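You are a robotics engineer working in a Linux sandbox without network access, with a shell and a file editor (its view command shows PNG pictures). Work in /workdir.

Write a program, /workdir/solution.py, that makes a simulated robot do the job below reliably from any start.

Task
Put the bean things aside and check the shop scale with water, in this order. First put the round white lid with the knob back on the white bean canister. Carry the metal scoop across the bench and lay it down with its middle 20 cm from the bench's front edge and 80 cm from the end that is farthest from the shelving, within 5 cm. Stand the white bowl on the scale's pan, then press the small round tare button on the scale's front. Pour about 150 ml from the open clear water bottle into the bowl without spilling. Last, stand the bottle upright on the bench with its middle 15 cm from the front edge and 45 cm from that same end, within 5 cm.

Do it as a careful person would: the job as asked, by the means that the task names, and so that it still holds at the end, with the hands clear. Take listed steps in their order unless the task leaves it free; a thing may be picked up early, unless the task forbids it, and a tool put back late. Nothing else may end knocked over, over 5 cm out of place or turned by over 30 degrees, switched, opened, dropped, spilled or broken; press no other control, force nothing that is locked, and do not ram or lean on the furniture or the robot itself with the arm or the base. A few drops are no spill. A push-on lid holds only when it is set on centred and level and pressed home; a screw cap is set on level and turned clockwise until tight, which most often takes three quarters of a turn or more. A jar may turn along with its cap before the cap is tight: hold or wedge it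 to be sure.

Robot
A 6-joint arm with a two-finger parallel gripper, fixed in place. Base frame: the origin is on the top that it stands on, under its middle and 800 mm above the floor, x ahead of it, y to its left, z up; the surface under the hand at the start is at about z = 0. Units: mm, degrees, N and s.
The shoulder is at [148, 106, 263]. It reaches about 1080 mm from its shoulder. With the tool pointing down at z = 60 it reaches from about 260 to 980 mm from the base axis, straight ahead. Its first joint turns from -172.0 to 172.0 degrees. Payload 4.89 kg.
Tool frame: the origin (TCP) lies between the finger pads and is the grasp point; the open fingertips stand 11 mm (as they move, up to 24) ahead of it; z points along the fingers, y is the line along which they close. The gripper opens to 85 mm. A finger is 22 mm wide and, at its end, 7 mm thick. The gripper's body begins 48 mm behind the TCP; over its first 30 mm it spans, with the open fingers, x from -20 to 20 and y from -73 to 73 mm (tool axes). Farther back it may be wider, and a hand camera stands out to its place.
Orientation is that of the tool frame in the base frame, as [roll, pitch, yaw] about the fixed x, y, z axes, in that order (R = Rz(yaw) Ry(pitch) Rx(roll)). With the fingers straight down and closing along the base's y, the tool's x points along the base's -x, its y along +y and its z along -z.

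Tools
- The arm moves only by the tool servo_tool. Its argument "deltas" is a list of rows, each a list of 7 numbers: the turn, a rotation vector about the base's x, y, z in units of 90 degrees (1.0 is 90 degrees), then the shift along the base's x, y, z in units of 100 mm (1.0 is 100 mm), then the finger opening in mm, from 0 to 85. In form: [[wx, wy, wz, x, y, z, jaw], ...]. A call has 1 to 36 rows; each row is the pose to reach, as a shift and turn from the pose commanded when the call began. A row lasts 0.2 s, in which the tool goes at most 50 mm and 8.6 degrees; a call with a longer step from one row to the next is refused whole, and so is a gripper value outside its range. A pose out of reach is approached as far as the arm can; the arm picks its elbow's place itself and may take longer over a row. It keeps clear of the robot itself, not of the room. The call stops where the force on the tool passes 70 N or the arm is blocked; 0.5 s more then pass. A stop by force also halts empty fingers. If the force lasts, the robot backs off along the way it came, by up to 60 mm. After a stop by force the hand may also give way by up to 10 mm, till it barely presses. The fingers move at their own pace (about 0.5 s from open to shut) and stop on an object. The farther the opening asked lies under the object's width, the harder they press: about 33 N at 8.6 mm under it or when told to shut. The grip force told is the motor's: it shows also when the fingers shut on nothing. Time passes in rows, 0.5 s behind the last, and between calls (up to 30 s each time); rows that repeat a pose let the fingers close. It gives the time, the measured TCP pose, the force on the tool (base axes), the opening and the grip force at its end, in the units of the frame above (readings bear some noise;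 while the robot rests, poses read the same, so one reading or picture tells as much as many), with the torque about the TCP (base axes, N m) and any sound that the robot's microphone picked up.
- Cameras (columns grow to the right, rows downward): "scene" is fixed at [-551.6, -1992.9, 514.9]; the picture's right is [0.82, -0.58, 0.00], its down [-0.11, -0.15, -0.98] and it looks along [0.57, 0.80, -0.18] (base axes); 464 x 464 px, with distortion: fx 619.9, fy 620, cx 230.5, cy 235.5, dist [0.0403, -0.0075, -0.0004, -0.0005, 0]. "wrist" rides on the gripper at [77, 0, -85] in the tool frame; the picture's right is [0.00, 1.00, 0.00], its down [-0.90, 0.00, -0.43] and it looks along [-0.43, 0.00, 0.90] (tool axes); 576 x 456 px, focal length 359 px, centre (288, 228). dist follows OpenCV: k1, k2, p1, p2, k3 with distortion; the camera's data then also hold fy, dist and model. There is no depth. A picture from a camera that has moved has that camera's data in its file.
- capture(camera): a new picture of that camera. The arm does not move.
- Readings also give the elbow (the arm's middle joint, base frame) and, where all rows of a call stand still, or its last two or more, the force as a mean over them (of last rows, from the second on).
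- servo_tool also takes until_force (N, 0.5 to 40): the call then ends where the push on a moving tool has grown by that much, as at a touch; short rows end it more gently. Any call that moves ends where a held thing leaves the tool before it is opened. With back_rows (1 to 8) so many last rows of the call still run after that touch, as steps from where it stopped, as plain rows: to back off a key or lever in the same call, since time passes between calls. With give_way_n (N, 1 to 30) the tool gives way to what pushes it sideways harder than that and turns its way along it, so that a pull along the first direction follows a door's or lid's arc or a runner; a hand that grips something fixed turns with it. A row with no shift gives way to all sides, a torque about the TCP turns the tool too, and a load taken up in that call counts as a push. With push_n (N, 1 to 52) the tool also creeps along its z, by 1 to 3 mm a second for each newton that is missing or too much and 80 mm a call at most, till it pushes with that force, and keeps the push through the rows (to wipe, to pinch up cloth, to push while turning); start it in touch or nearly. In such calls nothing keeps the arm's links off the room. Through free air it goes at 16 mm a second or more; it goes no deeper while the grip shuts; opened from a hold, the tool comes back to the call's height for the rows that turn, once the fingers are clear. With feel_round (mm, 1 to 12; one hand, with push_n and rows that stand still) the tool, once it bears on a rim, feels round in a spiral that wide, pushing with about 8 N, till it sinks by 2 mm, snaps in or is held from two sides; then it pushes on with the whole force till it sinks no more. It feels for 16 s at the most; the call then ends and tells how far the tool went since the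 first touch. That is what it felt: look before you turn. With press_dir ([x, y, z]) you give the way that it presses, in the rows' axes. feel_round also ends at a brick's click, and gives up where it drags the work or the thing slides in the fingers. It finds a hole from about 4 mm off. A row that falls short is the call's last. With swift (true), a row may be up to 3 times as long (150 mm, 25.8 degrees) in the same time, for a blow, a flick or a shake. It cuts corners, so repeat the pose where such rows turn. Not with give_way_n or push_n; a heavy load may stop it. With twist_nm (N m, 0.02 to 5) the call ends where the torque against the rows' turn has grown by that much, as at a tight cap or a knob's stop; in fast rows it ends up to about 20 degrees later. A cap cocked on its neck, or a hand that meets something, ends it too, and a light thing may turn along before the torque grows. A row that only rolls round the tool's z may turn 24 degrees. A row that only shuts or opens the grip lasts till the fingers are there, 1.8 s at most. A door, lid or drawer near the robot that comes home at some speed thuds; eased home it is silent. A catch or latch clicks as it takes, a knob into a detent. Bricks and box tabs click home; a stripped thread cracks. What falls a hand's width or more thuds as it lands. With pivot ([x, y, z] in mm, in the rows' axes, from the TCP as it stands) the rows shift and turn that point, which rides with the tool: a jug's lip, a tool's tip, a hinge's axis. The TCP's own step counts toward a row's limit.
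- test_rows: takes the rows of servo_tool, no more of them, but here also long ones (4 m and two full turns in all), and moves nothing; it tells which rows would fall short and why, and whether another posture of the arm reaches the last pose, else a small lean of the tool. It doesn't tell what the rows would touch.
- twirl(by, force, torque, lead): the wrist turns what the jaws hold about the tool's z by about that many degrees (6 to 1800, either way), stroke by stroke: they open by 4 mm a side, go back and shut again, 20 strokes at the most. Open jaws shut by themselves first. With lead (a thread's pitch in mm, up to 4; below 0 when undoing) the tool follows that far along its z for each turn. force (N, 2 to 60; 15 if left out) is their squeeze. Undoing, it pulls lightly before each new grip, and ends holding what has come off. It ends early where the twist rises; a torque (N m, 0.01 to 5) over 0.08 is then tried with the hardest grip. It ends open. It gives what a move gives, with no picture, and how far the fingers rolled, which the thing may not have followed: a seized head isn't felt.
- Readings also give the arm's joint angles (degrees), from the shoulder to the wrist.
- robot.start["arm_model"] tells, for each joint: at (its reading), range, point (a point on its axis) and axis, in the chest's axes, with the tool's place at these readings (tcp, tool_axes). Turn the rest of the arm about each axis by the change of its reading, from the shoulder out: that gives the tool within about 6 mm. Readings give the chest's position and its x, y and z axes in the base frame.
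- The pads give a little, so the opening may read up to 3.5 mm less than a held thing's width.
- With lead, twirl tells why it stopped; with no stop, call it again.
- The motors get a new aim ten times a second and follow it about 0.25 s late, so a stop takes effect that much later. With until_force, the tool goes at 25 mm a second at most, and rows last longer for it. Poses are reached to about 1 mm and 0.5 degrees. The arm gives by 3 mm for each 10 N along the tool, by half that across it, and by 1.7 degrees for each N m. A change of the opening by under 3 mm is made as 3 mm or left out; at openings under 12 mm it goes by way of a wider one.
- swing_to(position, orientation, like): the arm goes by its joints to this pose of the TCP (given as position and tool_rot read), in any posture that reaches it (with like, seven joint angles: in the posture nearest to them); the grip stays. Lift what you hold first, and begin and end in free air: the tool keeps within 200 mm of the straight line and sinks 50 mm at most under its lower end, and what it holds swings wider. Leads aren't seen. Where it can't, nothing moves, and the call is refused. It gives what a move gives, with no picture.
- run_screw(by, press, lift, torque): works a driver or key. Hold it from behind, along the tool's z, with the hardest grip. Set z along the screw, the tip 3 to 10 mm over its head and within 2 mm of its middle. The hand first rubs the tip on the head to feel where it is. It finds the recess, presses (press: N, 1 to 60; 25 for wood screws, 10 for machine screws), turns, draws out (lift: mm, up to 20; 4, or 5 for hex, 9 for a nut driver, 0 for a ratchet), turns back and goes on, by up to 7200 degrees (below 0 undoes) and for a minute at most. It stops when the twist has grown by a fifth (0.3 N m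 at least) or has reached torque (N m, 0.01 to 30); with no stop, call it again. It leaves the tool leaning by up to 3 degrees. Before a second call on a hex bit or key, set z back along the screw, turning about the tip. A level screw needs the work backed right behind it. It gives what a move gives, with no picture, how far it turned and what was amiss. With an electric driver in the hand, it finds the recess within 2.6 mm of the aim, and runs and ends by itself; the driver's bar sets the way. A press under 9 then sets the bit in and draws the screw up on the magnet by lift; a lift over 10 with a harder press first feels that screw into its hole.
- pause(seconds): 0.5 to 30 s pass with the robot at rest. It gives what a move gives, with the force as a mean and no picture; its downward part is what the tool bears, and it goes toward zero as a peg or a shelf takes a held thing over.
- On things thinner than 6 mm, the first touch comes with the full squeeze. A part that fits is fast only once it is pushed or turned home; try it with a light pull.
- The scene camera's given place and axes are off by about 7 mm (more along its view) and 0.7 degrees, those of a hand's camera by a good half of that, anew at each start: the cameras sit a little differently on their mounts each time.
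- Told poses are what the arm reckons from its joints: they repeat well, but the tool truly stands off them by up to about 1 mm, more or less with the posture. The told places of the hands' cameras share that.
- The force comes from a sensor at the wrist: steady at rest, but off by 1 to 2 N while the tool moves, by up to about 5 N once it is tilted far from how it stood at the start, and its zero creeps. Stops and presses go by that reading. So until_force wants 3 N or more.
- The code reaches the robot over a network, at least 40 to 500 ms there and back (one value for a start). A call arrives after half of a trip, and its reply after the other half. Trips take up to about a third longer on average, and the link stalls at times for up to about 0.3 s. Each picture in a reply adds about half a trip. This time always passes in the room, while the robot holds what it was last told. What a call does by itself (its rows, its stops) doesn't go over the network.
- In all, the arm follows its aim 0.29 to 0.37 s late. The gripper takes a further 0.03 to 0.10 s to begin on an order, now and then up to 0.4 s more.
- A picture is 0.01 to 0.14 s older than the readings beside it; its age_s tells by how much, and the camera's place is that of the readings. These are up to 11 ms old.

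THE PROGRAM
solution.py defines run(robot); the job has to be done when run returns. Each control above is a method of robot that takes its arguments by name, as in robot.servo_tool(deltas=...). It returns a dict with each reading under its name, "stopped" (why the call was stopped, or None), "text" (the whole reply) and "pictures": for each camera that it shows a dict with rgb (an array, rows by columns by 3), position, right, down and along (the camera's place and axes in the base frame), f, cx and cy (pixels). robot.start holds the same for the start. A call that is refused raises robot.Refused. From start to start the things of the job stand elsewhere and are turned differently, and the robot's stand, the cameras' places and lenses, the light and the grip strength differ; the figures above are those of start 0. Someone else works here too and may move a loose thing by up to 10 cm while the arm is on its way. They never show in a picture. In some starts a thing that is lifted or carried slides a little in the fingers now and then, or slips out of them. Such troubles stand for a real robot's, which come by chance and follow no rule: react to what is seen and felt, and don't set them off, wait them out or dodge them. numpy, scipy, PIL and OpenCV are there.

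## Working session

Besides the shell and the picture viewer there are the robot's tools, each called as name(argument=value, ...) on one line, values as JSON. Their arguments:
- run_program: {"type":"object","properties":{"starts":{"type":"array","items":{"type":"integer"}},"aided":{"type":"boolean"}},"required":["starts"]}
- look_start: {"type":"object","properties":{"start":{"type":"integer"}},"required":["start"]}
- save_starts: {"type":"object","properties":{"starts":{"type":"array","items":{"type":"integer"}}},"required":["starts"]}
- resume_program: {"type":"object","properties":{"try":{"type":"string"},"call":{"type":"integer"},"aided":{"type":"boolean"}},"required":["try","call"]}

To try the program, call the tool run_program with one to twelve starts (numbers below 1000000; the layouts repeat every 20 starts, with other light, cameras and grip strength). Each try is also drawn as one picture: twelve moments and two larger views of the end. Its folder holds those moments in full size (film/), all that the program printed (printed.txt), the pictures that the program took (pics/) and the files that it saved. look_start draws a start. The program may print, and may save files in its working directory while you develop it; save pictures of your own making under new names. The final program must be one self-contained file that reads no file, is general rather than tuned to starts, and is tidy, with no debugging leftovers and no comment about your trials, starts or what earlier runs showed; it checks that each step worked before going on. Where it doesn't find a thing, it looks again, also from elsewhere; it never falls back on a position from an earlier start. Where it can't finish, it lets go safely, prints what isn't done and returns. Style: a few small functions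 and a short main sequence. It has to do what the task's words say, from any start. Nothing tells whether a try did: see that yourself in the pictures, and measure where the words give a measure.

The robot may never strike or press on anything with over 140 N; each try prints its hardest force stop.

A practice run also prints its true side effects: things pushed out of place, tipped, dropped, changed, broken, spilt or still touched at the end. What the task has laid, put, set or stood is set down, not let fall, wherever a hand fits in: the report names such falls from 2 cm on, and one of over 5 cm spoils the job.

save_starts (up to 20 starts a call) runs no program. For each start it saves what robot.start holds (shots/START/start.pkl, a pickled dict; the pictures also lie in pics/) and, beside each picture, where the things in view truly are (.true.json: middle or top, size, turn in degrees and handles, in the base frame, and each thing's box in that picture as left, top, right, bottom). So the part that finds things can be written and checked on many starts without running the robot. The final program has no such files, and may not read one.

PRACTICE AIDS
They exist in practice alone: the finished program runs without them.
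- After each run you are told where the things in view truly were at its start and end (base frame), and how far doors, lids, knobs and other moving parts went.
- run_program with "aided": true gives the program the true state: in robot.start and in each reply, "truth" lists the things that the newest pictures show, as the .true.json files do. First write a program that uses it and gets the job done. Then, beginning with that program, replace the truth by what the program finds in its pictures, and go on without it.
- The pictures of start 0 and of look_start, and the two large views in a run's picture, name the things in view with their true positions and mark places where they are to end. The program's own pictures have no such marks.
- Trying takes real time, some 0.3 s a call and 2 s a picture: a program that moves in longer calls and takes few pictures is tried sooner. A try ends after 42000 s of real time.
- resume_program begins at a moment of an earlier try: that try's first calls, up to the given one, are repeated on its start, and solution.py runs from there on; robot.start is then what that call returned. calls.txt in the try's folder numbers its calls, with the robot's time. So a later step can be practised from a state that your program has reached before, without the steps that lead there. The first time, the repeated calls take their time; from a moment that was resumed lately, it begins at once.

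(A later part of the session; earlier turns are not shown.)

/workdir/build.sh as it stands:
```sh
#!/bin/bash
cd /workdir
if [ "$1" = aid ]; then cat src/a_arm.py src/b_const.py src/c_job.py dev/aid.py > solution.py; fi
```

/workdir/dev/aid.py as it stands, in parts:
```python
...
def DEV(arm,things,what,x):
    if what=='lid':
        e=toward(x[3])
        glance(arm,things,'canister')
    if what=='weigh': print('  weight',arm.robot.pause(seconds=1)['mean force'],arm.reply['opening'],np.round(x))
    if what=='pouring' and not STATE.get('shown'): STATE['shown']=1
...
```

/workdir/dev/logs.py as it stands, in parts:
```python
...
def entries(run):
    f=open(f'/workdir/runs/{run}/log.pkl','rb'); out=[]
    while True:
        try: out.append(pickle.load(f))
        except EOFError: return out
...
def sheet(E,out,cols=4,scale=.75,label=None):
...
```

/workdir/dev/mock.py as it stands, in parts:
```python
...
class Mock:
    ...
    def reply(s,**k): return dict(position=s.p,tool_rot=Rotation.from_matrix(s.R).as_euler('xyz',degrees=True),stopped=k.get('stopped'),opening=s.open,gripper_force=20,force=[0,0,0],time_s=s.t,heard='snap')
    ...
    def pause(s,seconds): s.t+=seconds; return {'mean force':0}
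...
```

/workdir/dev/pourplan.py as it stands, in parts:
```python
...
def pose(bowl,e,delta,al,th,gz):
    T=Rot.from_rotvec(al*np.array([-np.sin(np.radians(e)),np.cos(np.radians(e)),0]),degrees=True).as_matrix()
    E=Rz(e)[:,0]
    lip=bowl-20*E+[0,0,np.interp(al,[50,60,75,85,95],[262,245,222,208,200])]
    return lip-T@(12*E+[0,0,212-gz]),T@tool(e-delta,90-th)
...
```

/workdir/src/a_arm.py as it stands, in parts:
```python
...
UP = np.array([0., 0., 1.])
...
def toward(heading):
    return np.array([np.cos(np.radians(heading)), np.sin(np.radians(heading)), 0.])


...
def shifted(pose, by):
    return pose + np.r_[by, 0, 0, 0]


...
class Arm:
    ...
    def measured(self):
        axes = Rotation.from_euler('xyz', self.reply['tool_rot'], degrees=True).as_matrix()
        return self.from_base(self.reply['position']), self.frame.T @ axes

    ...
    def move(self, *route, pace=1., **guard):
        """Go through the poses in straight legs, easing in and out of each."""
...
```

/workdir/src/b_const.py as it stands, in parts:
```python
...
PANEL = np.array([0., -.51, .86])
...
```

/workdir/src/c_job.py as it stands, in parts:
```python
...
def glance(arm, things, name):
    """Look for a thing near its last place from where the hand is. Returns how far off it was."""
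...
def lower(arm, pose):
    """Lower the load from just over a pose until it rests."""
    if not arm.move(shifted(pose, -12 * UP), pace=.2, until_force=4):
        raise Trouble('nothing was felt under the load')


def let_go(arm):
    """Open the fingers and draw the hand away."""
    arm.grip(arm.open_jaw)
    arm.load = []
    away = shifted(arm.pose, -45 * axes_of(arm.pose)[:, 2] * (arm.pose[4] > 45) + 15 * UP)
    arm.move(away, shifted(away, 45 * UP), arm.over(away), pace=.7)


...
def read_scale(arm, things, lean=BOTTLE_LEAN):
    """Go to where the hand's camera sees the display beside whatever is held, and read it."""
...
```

```bash
cd /workdir && cat src/a_arm.py src/b_const.py
```

```text
"""Put the bean things aside, then check the shop scale with water.

Places are in the bench's frame: the origin is the front corner at the scale's end (the end
away from the shelving), x runs towards that end, y towards the wall and z up. A pose is
(x, y, z, heading, lean, roll): the tool leans from straight down towards its heading and is
then rolled about itself. Units are mm, degrees and N.
"""
import cv2
import numpy as np
from scipy.spatial.transform import Rotation

UP = np.array([0., 0., 1.])
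HUB = np.array([60., 0., 263.])     # where the arm's first two axes meet, in the base frame
TRAVEL = 330                        # at this height the hand and its load clear the things
ENOUGH_ROOM = 25
BENCH_DEPTH = 800


class Trouble(Exception):
    """A step did not go as it should."""


# ---------------------------------------------------------------- geometry

def unit(v):
    return v / np.linalg.norm(v, axis=-1, keepdims=True)


def toward(heading):
    return np.array([np.cos(np.radians(heading)), np.sin(np.radians(heading)), 0.])


def bearing(v):
    return np.degrees(np.arctan2(v[..., 1], v[..., 0]))


def wrap(angle):
    return (angle + 180) % 360 - 180


def turn(axis, angle):
    return Rotation.from_rotvec(axis * angle, degrees=True).as_matrix()


def apart(a, b):
    return np.hypot(a[0] - b[0], a[1] - b[1])


def pose_at(place, z, heading, lean=0, roll=0):
    return np.array([place[0], place[1], z, heading, lean, roll], float)


def shifted(pose, by):
    return pose + np.r_[by, 0, 0, 0]


def axes_of(pose):
    """The tool's x, y and z as columns, for one pose or for many."""
    angles = pose[..., 3:] * [1, -1, 1] + [0, 180, 0]
    return Rotation.from_euler('ZYZ', angles, degrees=True).as_matrix()


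def pose_of(place, axes):
    lean = np.degrees(np.arccos(np.clip(-axes[2, 2], -1, 1)))
    heading = bearing(axes[:, 2] if lean > 3 else -axes[:, 0])
    unrolled = axes_of(pose_at(place, 0, heading, lean))
    return np.r_[place, heading, lean, bearing(axes[:, 0] @ unrolled)]


def between(route, parts):
    """The route with each leg cut into so many parts."""
    return np.vstack([np.linspace(a, b, parts + 1)[1:] for a, b in zip(route, route[1:])])


# ---------------------------------------------------------------- the arm's shape and room

def posture(poses, hub):
    """Elbow, first wrist joint, wrist centre and the arm's left for each pose, and its slack."""
    along = axes_of(poses)[:, :, 2]
    wrist = poses[:, :3] - 242 * along - hub
    out = np.hypot(wrist[:, 0], wrist[:, 1])
    swing = bearing(wrist) - np.degrees(np.arcsin(np.minimum(133 / out, 1)))
    left = Rotation.from_euler('z', swing[:, None], degrees=True).apply([0, 1, 0])
    sideways = np.sum(along * left, axis=1)
    joint = wrist - 133 * left - 100 * unit(np.cross(along, left))
    span = np.linalg.norm(joint, axis=1, keepdims=True)
    run = (425 ** 2 - 392 ** 2 + span ** 2) / (2 * span)
    elbow = (run * joint + np.sqrt(np.maximum(425 ** 2 - run ** 2, 0)) * np.cross(joint, left)) / span
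    slack = np.min([2 * (812 - span[:, 0]), span[:, 0] - 125, out - 170,
                    400 * (.95 - sideways), 400 * (sideways + .83),
                    165 - abs(swing - poses[:, 3] + poses[:, 5])], axis=0)
    return elbow + hub, joint + hub, wrist + hub, left, slack


def riding(poses, balls):
    """Centres (by ball and pose) and radii of balls that ride with the tool."""
    balls = np.array(balls, float)
    return poses[:, :3] + np.einsum('pij,bj->bpi', axes_of(poses), balls[:, :3]), balls[:, 3:]


def in_tool(balls, pose):
    return [(*(np.array(ball[:3]) - pose[:3]) @ axes_of(pose), ball[3]) for ball in balls]


def gaps(centres, radii, solids):
    """The least gap at each pose between balls and solids.

    A solid is an upright block with round corners: (place, heading, half sides, radius, top).
    """
    least = np.full(centres.shape[1], np.inf)
    for place, heading, halves, radius, top in solids:
        local = (centres - [place[0], place[1], 0]) @ turn(UP, heading)
        beside = np.linalg.norm(np.maximum(abs(local[..., :2]) - halves, 0), axis=-1) - radius
        gap = np.hypot(np.maximum(beside, 0), np.maximum(local[..., 2] - top, 0)) - radii
        least = np.minimum(least, gap.min(axis=0))
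    return least


def room(poses, hub, solids, jaw):
    """How far the arm is, at each pose, from its limits, from the bench top and from the solids."""
    elbow, joint, wrist, left, slack = posture(poses, hub)
    limbs = [(elbow, elbow + 160 * left, 60, 3), (elbow, joint, 44, 12),
             (joint - 15 * left, joint + 133 * left, 44, 4), (joint + 133 * left, wrist, 44, 3)]
    hand = [(82, 0, -95, 28)] + [(0, 0, z, 42) for z in (-100, -145, -190)]
    for side in (-1, 1):
        hand += [(0, side * (jaw / 2 + out), z, radius) for out, z, radius in
                 ((4, 8, 11), (8, -12, 12), (12, -35, 16))] + [(0, side * 52, -62, 22)]
    centres, radii = riding(poses, hand)
    centres = np.vstack([centres, *(np.linspace(a, b, count) for a, b, _, count in limbs)])
    radii = np.vstack([radii, *(np.full((count, 1), radius) for _, _, radius, count in limbs)])
    return np.min([slack, gaps(centres, radii, solids), *3 * (centres[..., 2] - radii)], axis=0)


# ---------------------------------------------------------------- moving

class Arm:
    """The robot, commanded in the bench's frame (in its own until the bench is found)."""

    def __init__(self, robot):
        self.robot, self.reply = robot, robot.start
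        self.jaw = self.open_jaw = 85
        self.sounds = ''
        self.load, self.taken_at = [], None
        self.origin, self.heading, self.frame, self.hub = np.zeros(3), 0, np.eye(3), HUB
        self.pose = pose_of(*self.measured())

    def set_frame(self, origin, heading):
        """Work from now on in a frame that is given in the present one."""
        self.origin, self.heading = self.origin + self.frame @ origin, self.heading + heading
        self.frame = turn(UP, self.heading)
        self.hub = self.from_base(HUB)
        self.pose = np.r_[self.measured()[0], self.pose[3] - heading, self.pose[4:]]

    def from_base(self, place):
        return (np.asarray(place, float) - self.origin) @ self.frame

    def measured(self):
        axes = Rotation.from_euler('xyz', self.reply['tool_rot'], degrees=True).as_matrix()
        return self.from_base(self.reply['position']), self.frame.T @ axes

    def facing(self, place):
        return bearing(np.subtract(place[:2], self.hub[:2]))

    def fixtures(self):
        """As solids: the robot's plate, column and pole, and the wall with what hangs on it."""
        return [(self.from_base([0, 0, 0]), -self.heading, (150, 230), 0, 100),
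                (self.hub, 0, (0, 0), 75, 340), (self.from_base([-90, -165, 0]), 0, (0, 0), 25, 2000),
                ((0, BENCH_DEPTH), 0, (3000, 85), 0, 2000)]

    def rows(self, poses, place, axes):
        turns = Rotation.from_matrix(axes_of(poses) @ axes.T).as_rotvec(degrees=True)
        return [[*(self.frame @ w / 90), *(self.frame @ (p[:3] - place) / 100), self.jaw]
                for w, p in zip(turns, poses)]

    def reaches(self, poses):
        return 'would fall short' not in self.robot.test_rows(deltas=self.rows(poses, *self.measured()))

    def follow(self, poses, **guard):
        """Run through the poses, a row each. True if a guarded move ended at a touch."""
        start = self.measured()
        for first in range(0, len(poses), 36):
            part = np.array(poses[first:first + 36])
            self.reply = self.robot.servo_tool(deltas=self.rows(part, *start), **guard)
            self.sounds += str(self.reply.get('heard') or '')
            short = any('out of reach' in key for key in self.reply)
            if short or self.reply['stopped']:
                place, axes = self.measured()
                miss = np.linalg.norm(part[:, :3] - place, axis=1) + 99 * abs(axes_of(part) - axes).sum((1, 2))
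                self.pose = np.r_[place, part[miss.argmin(), 3:]]
                if short or not guard:
                    raise Trouble(self.reply['stopped'] or 'a pose was out of reach')
                return True
            self.pose, start = part[-1], (part[-1, :3], axes_of(part[-1]))
        return False

    def move(self, *route, pace=1., **guard):
        """Go through the poses in straight legs, easing in and out of each."""
        poses = []
        for a, b in zip((self.pose, *route), route):
            way = b - a
            spin = abs(way[3] - way[5]) + abs(way[4]) + abs(way[5]) * np.radians(max(abs(a[4]), abs(b[4])))
            count = int(np.ceil(1.5 * max(np.linalg.norm(way[:3]) / 45, spin / 7.5) / pace - .01))
            poses += [a + way * t * t * (3 - 2 * t) for t in np.linspace(0, 1, count + 1)[1:]]
        return self.follow(poses, **guard) if poses else False

    def grip(self, jaw):
        self.jaw = jaw
        self.follow([self.pose] * 2)
        return self.reply['opening']

    def over(self, pose):
        """The pose at travelling height, moved in or out as far as the arm calls for."""
        if pose[2] >= TRAVEL:
            return pose
        top = pose_at(pose, TRAVEL, *pose[3:])
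        outs = np.arange(-200, 101, 20)
        options = np.array([shifted(top, out * toward(self.facing(pose))) for out in outs])
        free = np.minimum(room(options, self.hub, self.fixtures(), 85), ENOUGH_ROOM)
        return options[np.argmax(free - abs(outs) / 10)]

    def ways(self, top, goal):
        """Straight across, or by the bench's middle with the tool steeper while it turns there."""
        middle = (self.hub[0] + 560, 330)
        yield 0, [top, goal]
        yield 10, [top, *(pose_at(middle, 400, pose[3], min(pose[4], 40), pose[5]) for pose in (top, goal)), goal]

    def go(self, options, solids, to_lift=()):
        """Of the options (cost, opening, route) take the cheapest that has room and is in reach.

        Travels to the route's first pose (up, across and down) and returns the route.
        The balls to_lift cover a thing that will come back along the route in the hand.
        """
        ranked, top, solids = [], self.over(self.pose), solids + self.fixtures()
        for cost, jaw, route in options:
            load = self.load or in_tool(to_lift, route[-1])
            for extra, way in self.ways(top, self.over(route[0])):
                poses, across = between([self.pose, *way, *route], 5), 5 * len(way)
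                free = room(poses, self.hub, solids, jaw)
                gap = min(free[across:].min(), free[5:across].min() + max(0, ENOUGH_ROOM - free[4]), ENOUGH_ROOM)
                beside = gaps(*riding(poses[5 if self.load else across:], load), solids).min() if load else 99
                if gap > 0 and beside > -8:
                    ranked.append((cost + extra - gap + 2 * max(0, 12 - beside), len(ranked), jaw, way, route, poses))
        for _, _, jaw, way, route, poses in sorted(ranked)[:40]:
            if self.reaches(poses[np.linspace(0, len(poses) - 1, min(len(poses), 36)).astype(int)]):
                self.jaw = self.jaw if self.load else jaw
                self.move(*way, route[0], pace=.7 if self.load else 1)
                return route
        raise Trouble('there is no room for the arm')


# ---------------------------------------------------------------- the things

SCOOP_GOAL = np.array([-800., 200., 0.])
BOTTLE_GOAL = np.array([-450., 150., 0.])
NUDGES = ((0, 0), (20, 0), (-20, 0), (0, 20), (0, -20))

# A thing's spot is (x, y, height of its foot, heading); the scale's lies under its tare button.
BUTTON, PAN, DISPLAY = np.array([[0., 0., 66.], [-71., 156., 105.], [-61., 286., 383.]])
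PANEL = np.array([0., -.51, .86])
KNOB_HEIGHT, LID_SEAT, BOTTLE_LEAN = 39, 106, 63

# Blocks that enclose a thing: offset, half sides, corner radius, height.
OUTLINES = {
    'canister': [((0, 0), (0, 0), 64, 120)],
    'lid': [((0, 0), (0, 0), 66, 24), ((0, 0), (0, 0), 11, 44)],
    'scoop': [((0, 0), (75, 0), 38, 41)],
    'bowl': [((0, 0), (0, 0), 75, 68)],
    'bottle': [((0, 0), (0, 0), 32, 165), ((0, 0), (0, 0), 16, 213)],
    'stamp': [((0, 0), (0, 0), 22, 78)],
    'scale': [((-61, 305), (75, 25), 0, 430), ((-61, 170), (160, 125), 0, 105), ((-61, 10), (160, 40), 0, 66)],
}
# Balls that enclose a carried thing: x, y, z, radius.
BULKS = {
    'lid': [(*48 * toward(angle)[:2], 12, 19) for angle in range(0, 360, 30)],
    'scoop': [(x, 0, 20, 38) for x in (-72, -42, -12)] + [(x, 0, 25, 13) for x in (50, 75, 100)],
    'bowl': [(*55 * toward(angle)[:2], 52, 21) for angle in range(0, 360, 30)] + [(0, 0, 35, 42)],
    'bottle': [(0, 0, z, 35) for z in (5, 40, 80, 120)] + [(0, 0, 160, 26), (0, 0, 200, 16)],
}
# The opening to ask for, and the least and most at which the thing is held.
GRIPS = {'lid': (0, 10, 26), 'scoop': (0, 9, 79), 'bowl': (0, 2, 14), 'bottle': (50, 53, 66)}
# Survey poses: distance from the arm's hub along the bench, y, z, heading, lean.
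VANTAGES = [(340, 320, 560, 0, -18), (660, 280, 480, 0, -8), (520, 480, 500, 20, -10),
            (520, 150, 500, -20, -10), (330, 400, 500, 60, -10), (330, 250, 500, -60, -10)]
```

```bash
cd /workdir && cat src/c_job.py dev/aid.py dev/logs.py
```

```text
# ---------------------------------------------------------------- knowing where things are

def solids(things, *but):
    """What the arm has to keep clear of."""
    return [(spot[:2] + offset, spot[3], halves, radius, spot[2] + top)
            for name, spot in things.items() if name not in but for offset, halves, radius, top in OUTLINES[name]]


def visit(arm, things, vantage):
    ahead, y, z, heading, lean = vantage
    arm.go([(more / 5, 85, [pose_at((arm.hub[0] + ahead + more, y), z, heading, lean)])
            for more in (0, 40, 80, 120)], solids(things))


def survey(arm, things, *needed):
    """Look over the bench, from further places while a needed thing has not been seen."""
    seen = {}
    for count, vantage in enumerate(VANTAGES):
        if count >= 2 and all(name in seen for name in needed):
            break
        visit(arm, things, vantage)
        view = View(arm)
        for name in OUTLINES:
            spot, score = find(view, name)
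            if score > seen.get(name, 0):
                things[name], seen[name] = spot, score
    for name in needed:
        if name not in seen:
            raise Trouble(f'the {name} cannot be seen')


def glance(arm, things, name):
    """Look for a thing near its last place from where the hand is. Returns how far off it was."""
    spot, score = find(View(arm), name, things[name])
    if score <= 0:
        return np.inf
    moved, things[name] = apart(spot, things[name]), spot
    return moved


def inspect(arm, things, name):
    """Look straight at a thing from above and return its place."""
    for _ in range(3):
        spot = things[name]
        top = spot[2] + OUTLINES[name][-1][-1]
        z = max(TRAVEL, top + 160)
        heading = arm.facing(spot)
        options = [(abs(lean) / 2, 85, [pose_at(spot[:3] - toward(heading) * (z - top) * np.tan(np.radians(lean)),
                                            z, heading, lean)]) for lean in (0, -12, -24, 15, 30, 40)]
        arm.go(options, solids(things))
        moved = glance(arm, things, name)
        if moved < 30:
            return things[name]
        if moved == np.inf:
            survey(arm, things, name)
    raise Trouble(f'the {name} is not where it seemed to be')


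# ---------------------------------------------------------------- taking and setting down

def take(arm, things, name, grasps):
    """Grip a thing and lift it. Returns where it stood and the pose it was gripped in."""
    for _ in range(4):
        spot = inspect(arm, things, name)
        bulk = [(*spot[:3] + turn(UP, spot[3]) @ ball[:3], ball[3]) for ball in BULKS[name]]
        *near, hold = arm.go(grasps(arm, spot), solids(things, name), bulk)
        if glance(arm, things, name) < 12 and abs(wrap(things[name][3] - spot[3])) < 10:
            break
    else:
        raise Trouble(f'the {name} does not stay put')
    arm.move(*near[1:])
    if arm.move(hold, until_force=8):
        raise Trouble(f'the hand touched something on its way to the {name}')
    arm.open_jaw = arm.jaw
    arm.grip(GRIPS[name][0])
    check_hold(arm, name)
    arm.load, arm.taken_at = in_tool(bulk, hold), hold
    arm.move(shifted(hold, 15 * UP), pace=.2)
    check_hold(arm, name)
    arm.move(near[0], arm.over(near[0]), pace=.6)
    check_hold(arm, name)
    return spot, hold


def check_hold(arm, name):
    _, least, most = GRIPS[name]
    if not least < arm.reply['opening'] < most or arm.reply['gripper_force'] < 3:
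        raise Trouble(f'the {name} is not in the fingers')


def lower(arm, pose):
    """Lower the load from just over a pose until it rests."""
    if not arm.move(shifted(pose, -12 * UP), pace=.2, until_force=4):
        raise Trouble('nothing was felt under the load')


def let_go(arm):
    """Open the fingers and draw the hand away."""
    arm.grip(arm.open_jaw)
    arm.load = []
    away = shifted(arm.pose, -45 * axes_of(arm.pose)[:, 2] * (arm.pose[4] > 45) + 15 * UP)
    arm.move(away, shifted(away, 45 * UP), arm.over(away), pace=.7)


def placings(arm, spot, hold, goal, nudges=((0, 0),)):
    """Ways to set down at a goal the thing that was gripped at a spot, turned as it suits."""
    for heading in arm.facing(goal) + hold[5] + np.arange(-150, 151, 15):
        for nudge in nudges:
            place = goal + np.r_[nudge, 0] + turn(UP, heading - hold[3]) @ (hold[:3] - spot[:3])
            cost = abs(heading - hold[5] - arm.facing(goal)) / 20 + np.hypot(*nudge) / 2
            yield cost, arm.open_jaw, [np.r_[place + rise * UP, heading, hold[4:]] for rise in (40, 0)]


def carry(arm, things, name, spot, hold, goal, nudges=((0, 0),)):
    """Set the held thing down at a goal and check that it is there."""
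    others = solids(things, name, 'scale' if goal[2] > 0 else None)
    _, pose = arm.go(placings(arm, spot, hold, goal, nudges), others)
    lower(arm, pose)
    check_hold(arm, name)
    let_go(arm)
    things[name] = np.r_[goal, spot[3] + pose[3] - hold[3]]
    if apart(inspect(arm, things, name), goal) > 35 or things[name][2] != goal[2]:
        raise Trouble(f'the {name} is not at its place')


# ---------------------------------------------------------------- the steps

def lid_grasps(arm, spot):
    for swing in range(-90, 91, 15):
        for lean in (0, -12):
            hold = pose_at(spot, spot[2] + KNOB_HEIGHT, arm.facing(spot) + swing, lean)
            hold[:3] -= 12 * axes_of(hold)[:, 2]
            yield abs(swing) / 20 + abs(lean) / 2, 50, [shifted(hold, 70 * UP), shifted(hold, 30 * UP), hold]


def close_canister(arm, things):
    survey(arm, things, 'lid', 'canister')
    inspect(arm, things, 'canister')
    spot, hold = take(arm, things, 'lid', lid_grasps)
    goal = np.r_[things['canister'][:2], LID_SEAT]
    options = [(cost, jaw, [shifted(pose, 35 * toward(pose[3]) + 170 * UP), over, pose])
               for cost, jaw, (over, pose) in placings(arm, spot, hold, goal)]
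    _, _, pose = arm.go(options, solids(things, 'lid', 'canister'))
    DEV(arm, things, 'lid', pose)
    pose[:2] += things['canister'][:2] - goal[:2]
    arm.move(shifted(pose, 30 * UP), pace=.6)
    lower(arm, pose)
    arm.sounds = ''
    for _ in range(8):
        arm.move(np.r_[arm.measured()[0] - 2.5 * UP, arm.pose[3:]])
        if 'snap' in arm.sounds or arm.reply['force'][2] > 45:
            break
    print('  lid', arm.sounds, arm.reply['force'], arm.reply['position'][2])
    let_go(arm)
    things['lid'] = np.r_[things['canister'][:2], LID_SEAT, 0]
    inspect(arm, things, 'lid')


def scoop_grasps(arm, spot):
    """By the handle, or across the body where the handle is hard to reach."""
    facing = arm.facing(spot)
    for along, jaw, cost in ((45, 45, 0), (-35, 85, 8)):
        for line in facing + wrap(spot[3] - facing + np.array([0, 180])):
            headings = (line, facing - 20, facing, facing + 20)
            for heading, lean in [(line, 0)] + [(heading, lean) for heading in headings for lean in (10, 20, 30, 40)]:
                hold = pose_at(spot[:3] + along * toward(spot[3]), 32, heading, lean)
                hold[5] = heading - line + wrap(bearing(-toward(line) @ axes_of(hold)) - heading + line)
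                _, across, back = -axes_of(hold).T
                if jaw * abs(across[2]) < 16:
                    yield (cost + lean / 3 + jaw * abs(across[2]) / 2 + abs(line - facing) / 30, jaw,
                           [shifted(hold, 90 * back), shifted(hold, 40 * back), hold])


def move_scoop(arm, things):
    survey(arm, things, 'scoop')
    spot, hold = take(arm, things, 'scoop', scoop_grasps)
    carry(arm, things, 'scoop', spot, hold, SCOOP_GOAL, NUDGES)


def bowl_grasps(arm, spot):
    for heading in arm.facing(spot) + np.arange(-180, 181, 15):
        for roll in (-90, 90):
            hold = pose_at(spot[:3] - 73 * toward(heading), spot[2] + 68, heading, 18, roll)
            back = -axes_of(hold)[:, 2]
            yield (abs(heading - arm.facing(spot)) / 30 + abs(heading - roll - arm.facing(spot)) / 30, 40,
                   [shifted(hold, 40 * back + 50 * UP), shifted(hold, 40 * back), shifted(hold, 4 * back)])


def place_bowl(arm, things):
    survey(arm, things, 'bowl', 'scale')
    pan = inspect(arm, things, 'scale')[:3] + PAN
    spot, hold = take(arm, things, 'bowl', bowl_grasps)
    carry(arm, things, 'bowl', spot, hold, pan)


def read_scale(arm, things, lean=BOTTLE_LEAN):
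    """Go to where the hand's camera sees the display beside whatever is held, and read it."""
    display = things['scale'][:3] + DISPLAY
    for distance in (330, 290, 370):
        options = []
        for sight in (65, 55, 45):
            pose = pose_at(display, 0, sight - 27, lean)
            camera = display - distance * toward(sight)
            options.append((abs(sight - 65) / 3, 85, [np.r_[camera - axes_of(pose) @ (77, 0, -85), pose[3:]]]))
        arm.go(options, solids(things, 'bottle' if arm.load else None))
        grams = read_display(View(arm), display)
        if grams is not None:
            return grams
    raise Trouble('the display cannot be read')


def presses(arm, button):
    for heading in arm.facing(button) + np.arange(-10, 41, 10):
        for lean in (30, 40, 50):
            pose = pose_at(button, 0, heading, lean)
            along = axes_of(pose)[:, 2]
            pose[5] = wrap(2 * bearing(np.cross(along, PANEL) @ axes_of(pose))) / 2
            pose[:3] = button - 24 * along + 7 * unit(PANEL - PANEL @ along * along)
            yield (60 * (1 + PANEL @ along), 0,
                   [shifted(pose, 60 * PANEL - 40 * along), shifted(pose, 15 * PANEL), shifted(pose, -10 * PANEL)])


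def tare(arm, things):
    print('  before', read_scale(arm, things))
    button = inspect(arm, things, 'scale')[:3] + BUTTON
    start, near, pressed = arm.go(presses(arm, button), solids(things, 'scale'))
    glance(arm, things, 'scale')
    arm.move(near)
    arm.sounds = ''
    arm.move(pressed, pace=.15, until_force=3)
    print('  button', arm.sounds, (arm.measured()[0] - pressed[:3]) @ PANEL, arm.reply['force'])
    arm.move(near, start)
    if read_scale(arm, things) != 0:
        raise Trouble('the scale does not show zero')


def bottle_grasps(arm, spot):
    for swing in range(-135, 136, 15):
        for lean, short in ((BOTTLE_LEAN, 6), (55, 10)):
            heading = arm.facing(spot) + swing
            hold = pose_at(spot[:3] - short * toward(heading), 98, heading, lean)
            near = shifted(hold, -45 * toward(heading))
            yield abs(swing) / 20 + BOTTLE_LEAN - lean, 85, [shifted(near, 195 * UP), near, hold]


def pouring(bowl, spot, hold, direction, askew):
    """The tool's pose as a function of the bottle's tilt, with the lip kept over the bowl."""
    upright = axes_of(pose_at(bowl, 0, direction - askew, hold[4]))
    lip = 12 * toward(direction) + turn(UP, direction - askew - hold[3]) @ (spot[:3] + 212 * UP - hold[:3])

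    def at(tilt):
        back = np.interp(tilt, (0, 50), (130, 20))
        rise = np.interp(tilt, (0, 50, 60, 75, 85, 95), (245, 163, 145, 122, 108, 100))
        tip = turn(toward(direction + 90), tilt)
        return pose_of(bowl[:3] + rise * UP - back * toward(direction) - tip @ lip, tip @ upright)
    return at


def pour_once(arm, things, spot, hold, tilt):
    """Tip the bottle slowly to a tilt, let it run out to that level, and right it again."""
    ways = {(direction, askew): pouring(things['bowl'], spot, hold, direction, askew)
            for direction in (95, 85, 75, 65) for askew in (70, 60, 80)}
    options = [(abs(direction - 95) / 3 + abs(askew - 70) / 3, 64, [at(t) for t in (40, 60, 78, 95)])
               for (direction, askew), at in ways.items()]
    route = arm.go(options, solids(things, 'bottle', 'bowl'))
    at = next(at for at, (_, _, option) in zip(ways.values(), options) if option is route)
    DEV(arm, things, 'pour', at)
    try:
        arm.follow([at(t) for t in np.r_[np.linspace(40, tilt - 12, 12)[1:], np.linspace(tilt - 12, tilt, 16)[1:]]])
        arm.robot.pause(seconds=8)
        DEV(arm, things, 'pouring', at)
    finally:
        arm.follow([at(t) for t in np.linspace(tilt, 40, 13)[1:]])
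    check_hold(arm, 'bottle')


def pour(arm, things):
    survey(arm, things, 'bottle', 'bowl')
    inspect(arm, things, 'bowl')
    spot, hold = take(arm, things, 'bottle', bottle_grasps)
    DEV(arm, things, 'weigh', hold)
    for tilt in TILTS:
        pour_once(arm, things, spot, hold, tilt)
        read_scale(arm, things, hold[4])
    carry(arm, things, 'bottle', spot, hold, BOTTLE_GOAL, NUDGES)


def find_bench(arm, things):
    """Look from near the robot for the way the bench runs, then along it for its edges."""
    if not arm.origin.any():
        facing = arm.facing(arm.pose)
        place = arm.hub + min(apart(arm.pose, arm.hub), 420) * toward(facing)
        arm.move(pose_at(place, max(arm.pose[2], TRAVEL), arm.pose[3]), pose_at(place, 560, facing, -8))
        arm.set_frame(*fit_bench(View(arm)))
    for _ in range(2):
        visit(arm, things, VANTAGES[1])
        arm.set_frame(*fit_bench(View(arm)))


def recover(arm, things):
    """Put back what is still held, open the hand and raise it."""
    try:
        if arm.load and arm.reply['opening'] > arm.jaw + 2:
            arm.go([(0, 0, [shifted(arm.taken_at, 40 * UP)])], [])
            lower(arm, arm.taken_at)
        let_go(arm)
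    except (Trouble, arm.robot.Refused) as trouble:
        print(f'While clearing the hand: {trouble}.')


STEPS = [(find_bench, 'finding the bench'), (close_canister, 'putting the lid on the canister'),
         (move_scoop, 'carrying the scoop across'), (place_bowl, 'standing the bowl on the scale'),
         (tare, 'taring the scale'), (pour, 'pouring the water and standing the bottle down')]


def run(robot):
    arm, things = Arm(robot), {}
    for number, (step, title) in enumerate(STEPS):
        for _ in range(5):
            try:
                step(arm, things)
                break
            except (Trouble, robot.Refused) as trouble:
                print(f'While {title}: {trouble}.')
                recover(arm, things)
        else:
            print('Not done:', '; '.join(title for _, title in STEPS[number:]))
            return

# ---- practice shim
import pickle, sys
LOG=[]; STATE={'truth':[], 'known':{}}
TILTS=(70,77,82,86)
def true_frame(truth):
    pan=[t for t in truth if t['name']=='shop scale pan']
    if pan: return np.array([*pan[0]['top'][:2],0])-turn(UP,pan[0]['yaw'])@[-190,633,0], pan[0]['yaw']
def true_spots(arm,truth):
    out={}
    for t in truth:
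        n={'bean canister':'canister','flour scoop':'scoop','cereal bowl':'bowl','water bottle':'bottle','shop scale tare button':'scale'}.get(t['name'])
        if t['name']=='lid' and abs(t['size'][0]-132)<8: n='lid'
        if 'stamp' in t['name']: n='stamp'
        if not n: continue
        c=arm.from_base(t['centre']); h=0; foot=t.get('foot_top_z',[0])[0]
        if n=='scoop': h=bearing(arm.from_base(t['handles'][0])-c)
        out[n]=np.array([c[0],c[1],0 if foot<50 else LID_SEAT if n=='lid' else 105,h,t.get('tilt',0),foot])
    return out
class View:
    def __init__(s,arm,camera='wrist'):
        r=arm.robot.capture(camera=camera); s.truth=r['truth']; STATE['truth']+=s.truth; s.arm=arm
        s.spots=true_spots(arm,s.truth); f=sys._getframe(1); tag=[]
        while f.f_code.co_name!='run': tag.append(f.f_code.co_name+(':'+f.f_locals['name'] if f.f_code.co_name=='glance' else '')); f=f.f_back
        LOG.append(dict(tag='<'.join(tag),camera=camera,truth=s.truth,pose=arm.pose.copy(),origin=arm.origin,heading=arm.heading,jaw=arm.reply['opening'],time=arm.reply['time_s'],real=__import__('time').time(),meta={k:v for k,v in r['pictures'][camera].items() if k!='rgb'},png=cv2.imencode('.png',r['pictures'][camera]['rgb'])[1].tobytes()))
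        pickle.dump(LOG[-1],open('log.pkl','ab'))
        if arm.origin.any():
            for n,p in s.spots.items():
                k=STATE['known'].get(n)
                if k is not None and n!=STATE.get('held') and (apart(k,p)>4 or abs(k[4]-p[4])>3): print('   moved',n,np.round(p-k).astype(int),'at',len(LOG)-1,LOG[-1]['tag'],round(arm.reply['time_s']))
                STATE['known'][n]=p
def find(view,name,near=None):
    if name in view.spots: return view.spots[name][:4],1
    if name=='lid': return (near if near is not None else np.array([-857.,508,0,0])),.5
    if name=='stamp': return np.array([-480.,328,0,0]),1
    return None,0
def fit_bench(view):
    o,h=true_frame(view.arm.robot.start['truth']+STATE['truth'] if 'truth' in view.arm.robot.start else STATE['truth']); return view.arm.from_base(o),h-view.arm.heading
def read_display(view,place): return 0
def DEV(arm,things,what,x):
    if what=='lid':
        e=toward(x[3])
        glance(arm,things,'canister')
    if what=='weigh': print('  weight',arm.robot.pause(seconds=1)['mean force'],arm.reply['opening'],np.round(x))
    if what=='pouring' and not STATE.get('shown'): STATE['shown']=1
_take=take
def take(arm,things,name,grasps):
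    STATE['held']=None
    r=_take(arm,things,name,grasps); STATE['held']=name; STATE['known'].pop(name,None)
    print(name,'held',arm.open_jaw,arm.reply['opening'],np.round(r[1]).astype(int),round(arm.reply['time_s'])); return r
_lower=lower
def lower(arm,pose):
    _lower(arm,pose); print('  touch',round(arm.measured()[0][2]-pose[2],1),arm.reply['opening'],np.round(pose[3:]).astype(int))
import pickle,cv2,numpy as np,glob
def entries(run):
    f=open(f'/workdir/runs/{run}/log.pkl','rb'); out=[]
    while True:
        try: out.append(pickle.load(f))
        except EOFError: return out
def rgb(e): return cv2.imdecode(np.frombuffer(e['png'],np.uint8),1)
def sheet(E,out,cols=4,scale=.75,label=None):
    T=[]
    for i,e in enumerate(E):
        im=e if isinstance(e,np.ndarray) else rgb(e); im=cv2.resize(im,None,fx=scale,fy=scale,interpolation=cv2.INTER_AREA if scale<1 else cv2.INTER_NEAREST)
        t=label[i] if label else '' if isinstance(e,np.ndarray) else e['tag'][:44]
        cv2.putText(im,t,(3,12),0,.42,(255,255,0)); T.append(im)
    while len(T)%cols: T.append(T[0]*0)
    cv2.imwrite(out,np.vstack([np.hstack(T[i:i+cols]) for i in range(0,len(T),cols)])[...,::-1])
```

```bash
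cd /workdir && ls runs && ls runs/016_start101 runs/016_start101/pics | head -40; cat runs/016_start101/printed.txt; python3 - <<'E'
import sys; sys.path.insert(0,'dev')
from logs import *
for r in ('016_start101','016_start108','016_start110'):
    E=entries(r); print(r,len(E)); print([ (i,e['tag']) for i,e in enumerate(E)])
E=entries('016_start108'); sheet(E[:16],'/tmp/a.png',4,.62)
print(E[3]['meta']); print(E[3]['truth'])
E
```

```text
002_start1
003_start0
004_start0
005_start0
006_start0
007_start0
008_start0
009_start0
010_start0
011_start0
014_start0
015_start101
015_start108
015_start110
016_start101
016_start108
016_start110
runs/016_start101:
calls.txt
film
film.png
log.pkl
pics
printed.txt
solution.py

runs/016_start101/pics:
000_scene.json
000_scene.png
000_wrist.json
000_wrist.png
002_wrist.json
002_wrist.png
006_wrist.json
006_wrist.png
009_wrist.json
009_wrist.png
012_wrist.json
012_wrist.png
016_wrist.json
016_wrist.png
019_wrist.json
019_wrist.png
023_wrist.json
023_wrist.png
026_wrist.json
026_wrist.png
036_wrist.json
036_wrist.png
039_wrist.json
039_wrist.png
048_wrist.json
048_wrist.png
052_wrist.json
052_wrist.png
055_wrist.json
055_wrist.png
lid held 50 20.8 [-855  509   51   14  -12    0] 33
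  touch 3.0 20.8 [  6 -12   0]
  lid snap [-1.1, 1.1, 8.1] 158.6
scoop held 85 74.0 [-229  119   32   16   20    0] 73
  touch -0.1 74.0 [-111   20    0]
bowl held 40 5.2 [-558  431   72   81   18   90] 125
  touch 0.8 5.2 [71 18 90]
  before 0
  button click 7.2994137303877045 [-0.3, 0.1, 0.7]
bottle held 85 54.0 [-625  172   98 -149   63    0] 202
  weight [0.58, 0.97, -2.95] 54.0 [-625.  172.   98. -149.   63.    0.]
While pouring the water and standing the bottle down: there is no room for the arm.
  touch 1.1 54.0 [-149   63    0]
bottle held 85 54.4 [-625  172   98 -149   63    0] 258
  weight [0.92, 0.68, -2.45] 54.4 [-625.  172.   98. -149.   63.    0.]
While pouring the water and standing the bottle down: there is no room for the arm.
  touch 0.4 54.4 [-149   63    0]
bottle held 85 54.0 [-627  172   98 -149   63    0] 315
  weight [1.32, 1.06, -2.65] 54.0 [-627.  172.   98. -149.   63.    0.]
While pouring the water and standing the bottle down: there is no room for the arm.
  touch 0.4 54.0 [-149   63    0]
Not done: pouring the water and standing the bottle down
016_start101 41
[(0, 'find_bench'), (1, 'find_bench'), (2, 'find_bench'), (3, 'survey<close_canister'), (4, 'survey<close_canister'), (5, 'glance:canister<inspect<close_canister'), (6, 'glance:lid<inspect<take<take<close_canister'), (7, 'glance:lid<take<take<close_canister'), (8, 'glance:canister<DEV<close_canister'), (9, 'glance:canister<DEV<close_canister'), (10, 'glance:lid<inspect<close_canister'), (11, 'survey<move_scoop'), (12, 'survey<move_scoop'), (13, 'glance:scoop<inspect<take<take<move_scoop'), (14, 'glance:scoop<take<take<move_scoop'), (15, 'glance:scoop<inspect<carry<move_scoop'), (16, 'survey<place_bowl'), (17, 'survey<place_bowl'), (18, 'glance:scale<inspect<place_bowl'), (19, 'glance:bowl<inspect<take<take<place_bowl'),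 (20, 'glance:bowl<take<take<place_bowl'), (21, 'glance:bowl<inspect<carry<place_bowl'), (22, 'read_scale<tare'), (23, 'glance:scale<inspect<tare'), (24, 'glance:scale<tare'), (25, 'read_scale<tare'), (26, 'survey<pour'), (27, 'survey<pour'), (28, 'glance:bowl<inspect<pour'), (29, 'glance:bottle<inspect<take<take<pour'), (30, 'glance:bottle<take<take<pour'), (31, 'survey<pour'), (32, 'survey<pour'), (33, 'glance:bowl<inspect<pour'), (34, 'glance:bottle<inspect<take<take<pour'), (35, 'glance:bottle<take<take<pour'), (36, 'survey<pour'), (37, 'survey<pour'), (38, 'glance:bowl<inspect<pour'), (39, 'glance:bottle<inspect<take<take<pour'), (40, 'glance:bottle<take<take<pour')]
016_start108 44
[(0, 'find_bench'), (1, 'find_bench'), (2, 'find_bench'), (3, 'survey<close_canister'), (4, 'survey<close_canister'), (5, 'glance:canister<inspect<close_canister'), (6, 'glance:lid<inspect<take<take<close_canister'), (7, 'glance:lid<take<take<close_canister'), (8, 'glance:canister<DEV<close_canister'), (9, 'glance:canister<DEV<close_canister'), (10, 'glance:lid<inspect<close_canister'), (11, 'survey<move_scoop'), (12, 'survey<move_scoop'), (13, 'glance:scoop<inspect<take<take<move_scoop'), (14, 'glance:scoop<take<take<move_scoop'), (15, 'survey<move_scoop'), (16, 'survey<move_scoop'), (17, 'glance:scoop<inspect<take<take<move_scoop'), (18, 'glance:scoop<take<take<move_scoop'), (19, 'survey<move_scoop'), (20, 'survey<move_scoop'), (21, 'glance:scoop<inspect<take<take<move_scoop'), (22, 'glance:scoop<take<take<move_scoop'), (23, 'glance:scoop<inspect<carry<move_scoop'), (24, 'survey<place_bowl'), (25, 'survey<place_bowl'), (26, 'glance:scale<inspect<place_bowl'), (27, 'glance:bowl<inspect<take<take<place_bowl'), (28, 'glance:bowl<take<take<place_bowl'), (29, 'glance:bowl<inspect<carry<place_bowl'),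 (30, 'read_scale<tare'), (31, 'glance:scale<inspect<tare'), (32, 'glance:scale<tare'), (33, 'read_scale<tare'), (34, 'survey<pour'), (35, 'survey<pour'), (36, 'glance:bowl<inspect<pour'), (37, 'glance:bottle<inspect<take<take<pour'), (38, 'glance:bottle<take<take<pour'), (39, 'read_scale<pour'), (40, 'read_scale<pour'), (41, 'read_scale<pour'), (42, 'read_scale<pour'), (43, 'glance:bottle<inspect<carry<pour')]
016_start110 36
[(0, 'find_bench'), (1, 'find_bench'), (2, 'find_bench'), (3, 'survey<close_canister'), (4, 'survey<close_canister'), (5, 'glance:canister<inspect<close_canister'), (6, 'glance:lid<inspect<take<take<close_canister'), (7, 'glance:lid<take<take<close_canister'), (8, 'glance:canister<DEV<close_canister'), (9, 'glance:canister<DEV<close_canister'), (10, 'glance:lid<inspect<close_canister'), (11, 'survey<move_scoop'), (12, 'survey<move_scoop'), (13, 'glance:scoop<inspect<take<take<move_scoop'), (14, 'glance:scoop<take<take<move_scoop'), (15, 'glance:scoop<inspect<carry<move_scoop'), (16, 'survey<place_bowl'), (17, 'survey<place_bowl'), (18, 'glance:scale<inspect<place_bowl'), (19, 'glance:bowl<inspect<take<take<place_bowl'), (20, 'glance:bowl<take<take<place_bowl'), (21, 'glance:bowl<inspect<carry<place_bowl'), (22, 'read_scale<tare'), (23, 'glance:scale<inspect<tare'), (24, 'glance:scale<tare'), (25, 'read_scale<tare'), (26, 'survey<pour'), (27, 'survey<pour'), (28, 'glance:bowl<inspect<pour'), (29, 'glance:bottle<inspect<take<take<pour'), (30, 'glance:bottle<take<take<pour'), (31, 'read_scale<pour'), (32, 'read_scale<pour'), (33, 'read_scale<pour'), (34, 'read_scale<pour'), (35, 'glance:bottle<inspect<carry<pour')]
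{'position': array([351.8, -27.1, 661.4]), 'right': array([-1.e-04,  1.e+00, -2.e-04]), 'down': array([9.909e-01, 2.000e-04, 1.347e-01]), 'along': array([ 1.347e-01, -2.000e-04, -9.909e-01]), 'f': 358.6, 'cx': 288.0, 'cy': 228.0, 'age_s': 0.111}
[{'name': 'bean canister', 'centre': [490.0, 127.0, 60.0], 'size': [126.0, 126.0, 120.0], 'yaw': 105.0, 'tilt': 0, 'foot_top_z': [0.0, 120.0]}, {'name': 'flour scoop', 'centre': [845.0, -228.0, 21.0], 'size': [219.0, 75.0, 41.0], 'yaw': -65.0, 'tilt': 0, 'foot_top_z': [0.0, 41.0], 'handles': [[874.0, -287.0, 25.0]]}, {'name': 'packing bench top', 'top': [370.0, 57.0, 0.0], 'size': [1584.0, 799.0], 'yaw': 0.0}, {'name': 'cereal bowl', 'centre': [663.0, 162.0, 34.0], 'size': [150.0, 148.0, 68.0], 'yaw': 4.0, 'tilt': 0, 'foot_top_z': [0.0, 68.0]}, {'name': 'shop scale pan', 'top': [980.0, 285.0, 105.0], 'size': [296.0, 220.0], 'yaw': 0.0}, {'name': 'shop scale tare button', 'centre': [1040.0, 121.0, 64.0], 'handles': [[1040.0, 121.0, 66.0]], 'moves': 'slides', 'axis': [0.0, 0.51, -0.86], 'now': -0.0, 'shut_open': [0.0, 2.0]}, {'name': 'water bottle', 'centre': [365.0, 10.0, 107.0], 'size': [64.0, 64.0, 213.0], 'yaw': 180.0, 'tilt': 0, 'foot_top_z': [0.0, 213.0]}]
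```

View /tmp/a.png

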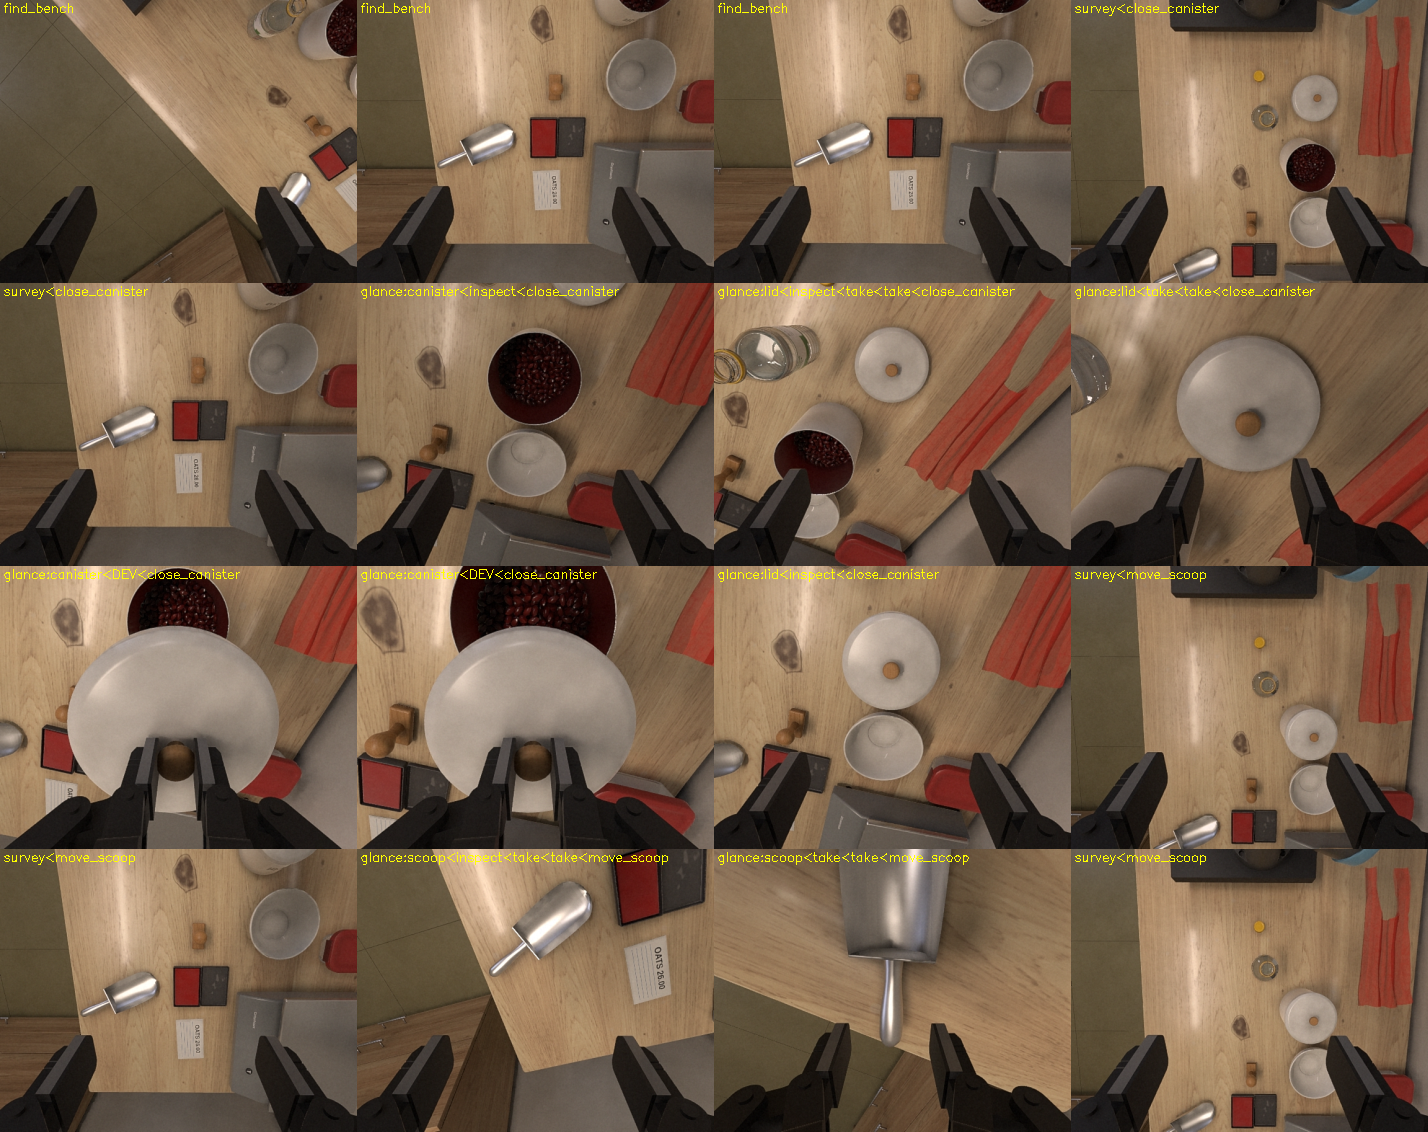

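```bash
cd /workdir && python3 - <<'E'
s=open('dev/aid.py').read()
s=s.replace("TILTS=(70,77,82,86)","TILTS=(56,)")
s=s.replace("""        e=toward(x[3])
        glance(arm,things,'canister')
""","""        glance(arm,things,'canister')
        ang=(int(abs(things['canister'][0])+abs(things['canister'][1]))%4)*90
        for off in (9,7,5,3.5,2):
            p=shifted(x,off*toward(x[3]+ang)); arm.move(shifted(p,22*UP),pace=.6); arm.sounds=''
            arm.move(shifted(p,-12*UP),pace=.2,until_force=4); z0=arm.measured()[0][2]-x[2]
            for _ in range(6):
                arm.move(np.r_[arm.measured()[0]-2.5*UP,arm.pose[3:]])
                if 'snap' in arm.sounds or arm.reply['force'][2]>20: break
            print('  off',ang,off,round(z0,1),np.round(arm.measured()[0]-p[:3],1),arm.reply['force'],arm.sounds)
            if 'snap' in arm.sounds: return True
            arm.move(shifted(p,22*UP),pace=.4)
""")
s=s.replace("print('  weight',arm.robot.pause(seconds=1)['mean force'],arm.reply['opening'],np.round(x))","pass")
s=s.replace("print('  touch',round(arm.measured()[0][2]-pose[2],1),arm.reply['opening'],np.round(pose[3:]).astype(int))","print('  touch',round(arm.measured()[0][2]-pose[2],1))")
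s=s.replace("print(name,'held',arm.open_jaw,arm.reply['opening'],np.round(r[1]).astype(int),round(arm.reply['time_s']))","print(name,arm.reply['opening'],np.round(r[1][3:]).astype(int))")
open('dev/aid.py','w').write(s)
s=open('src/c_job.py').read()
a=s.index("    DEV(arm, things, 'lid', pose)"); b=s.index("    let_go(arm)\n    things['lid']")
s=s[:a]+"""    if not DEV(arm, things, 'lid', pose):
        arm.move(shifted(pose, 30 * UP), pace=.6)
        lower(arm, pose)
        arm.sounds = ''
        for _ in range(8):
            arm.move(np.r_[arm.measured()[0] - 2.5 * UP, arm.pose[3:]])
            if 'snap' in arm.sounds or arm.reply['force'][2] > 45:
                break
        print('  lid', arm.sounds, arm.reply['force'], arm.reply['position'][2])
"""+s[b:]
s=s.replace("arm.robot.pause(seconds=8)","arm.robot.pause(seconds=1)").replace("    print('  before', read_scale(arm, things))","    read_scale(arm, things)").replace("print('  button', arm.sounds, (arm.measured()[0] - pressed[:3]) @ PANEL, arm.reply['force'])","print('  button', arm.sounds)")
open('src/c_job.py','w').write(s)
E
./build.sh aid && python3 -c "import solution"
```

```text
(no output)
```

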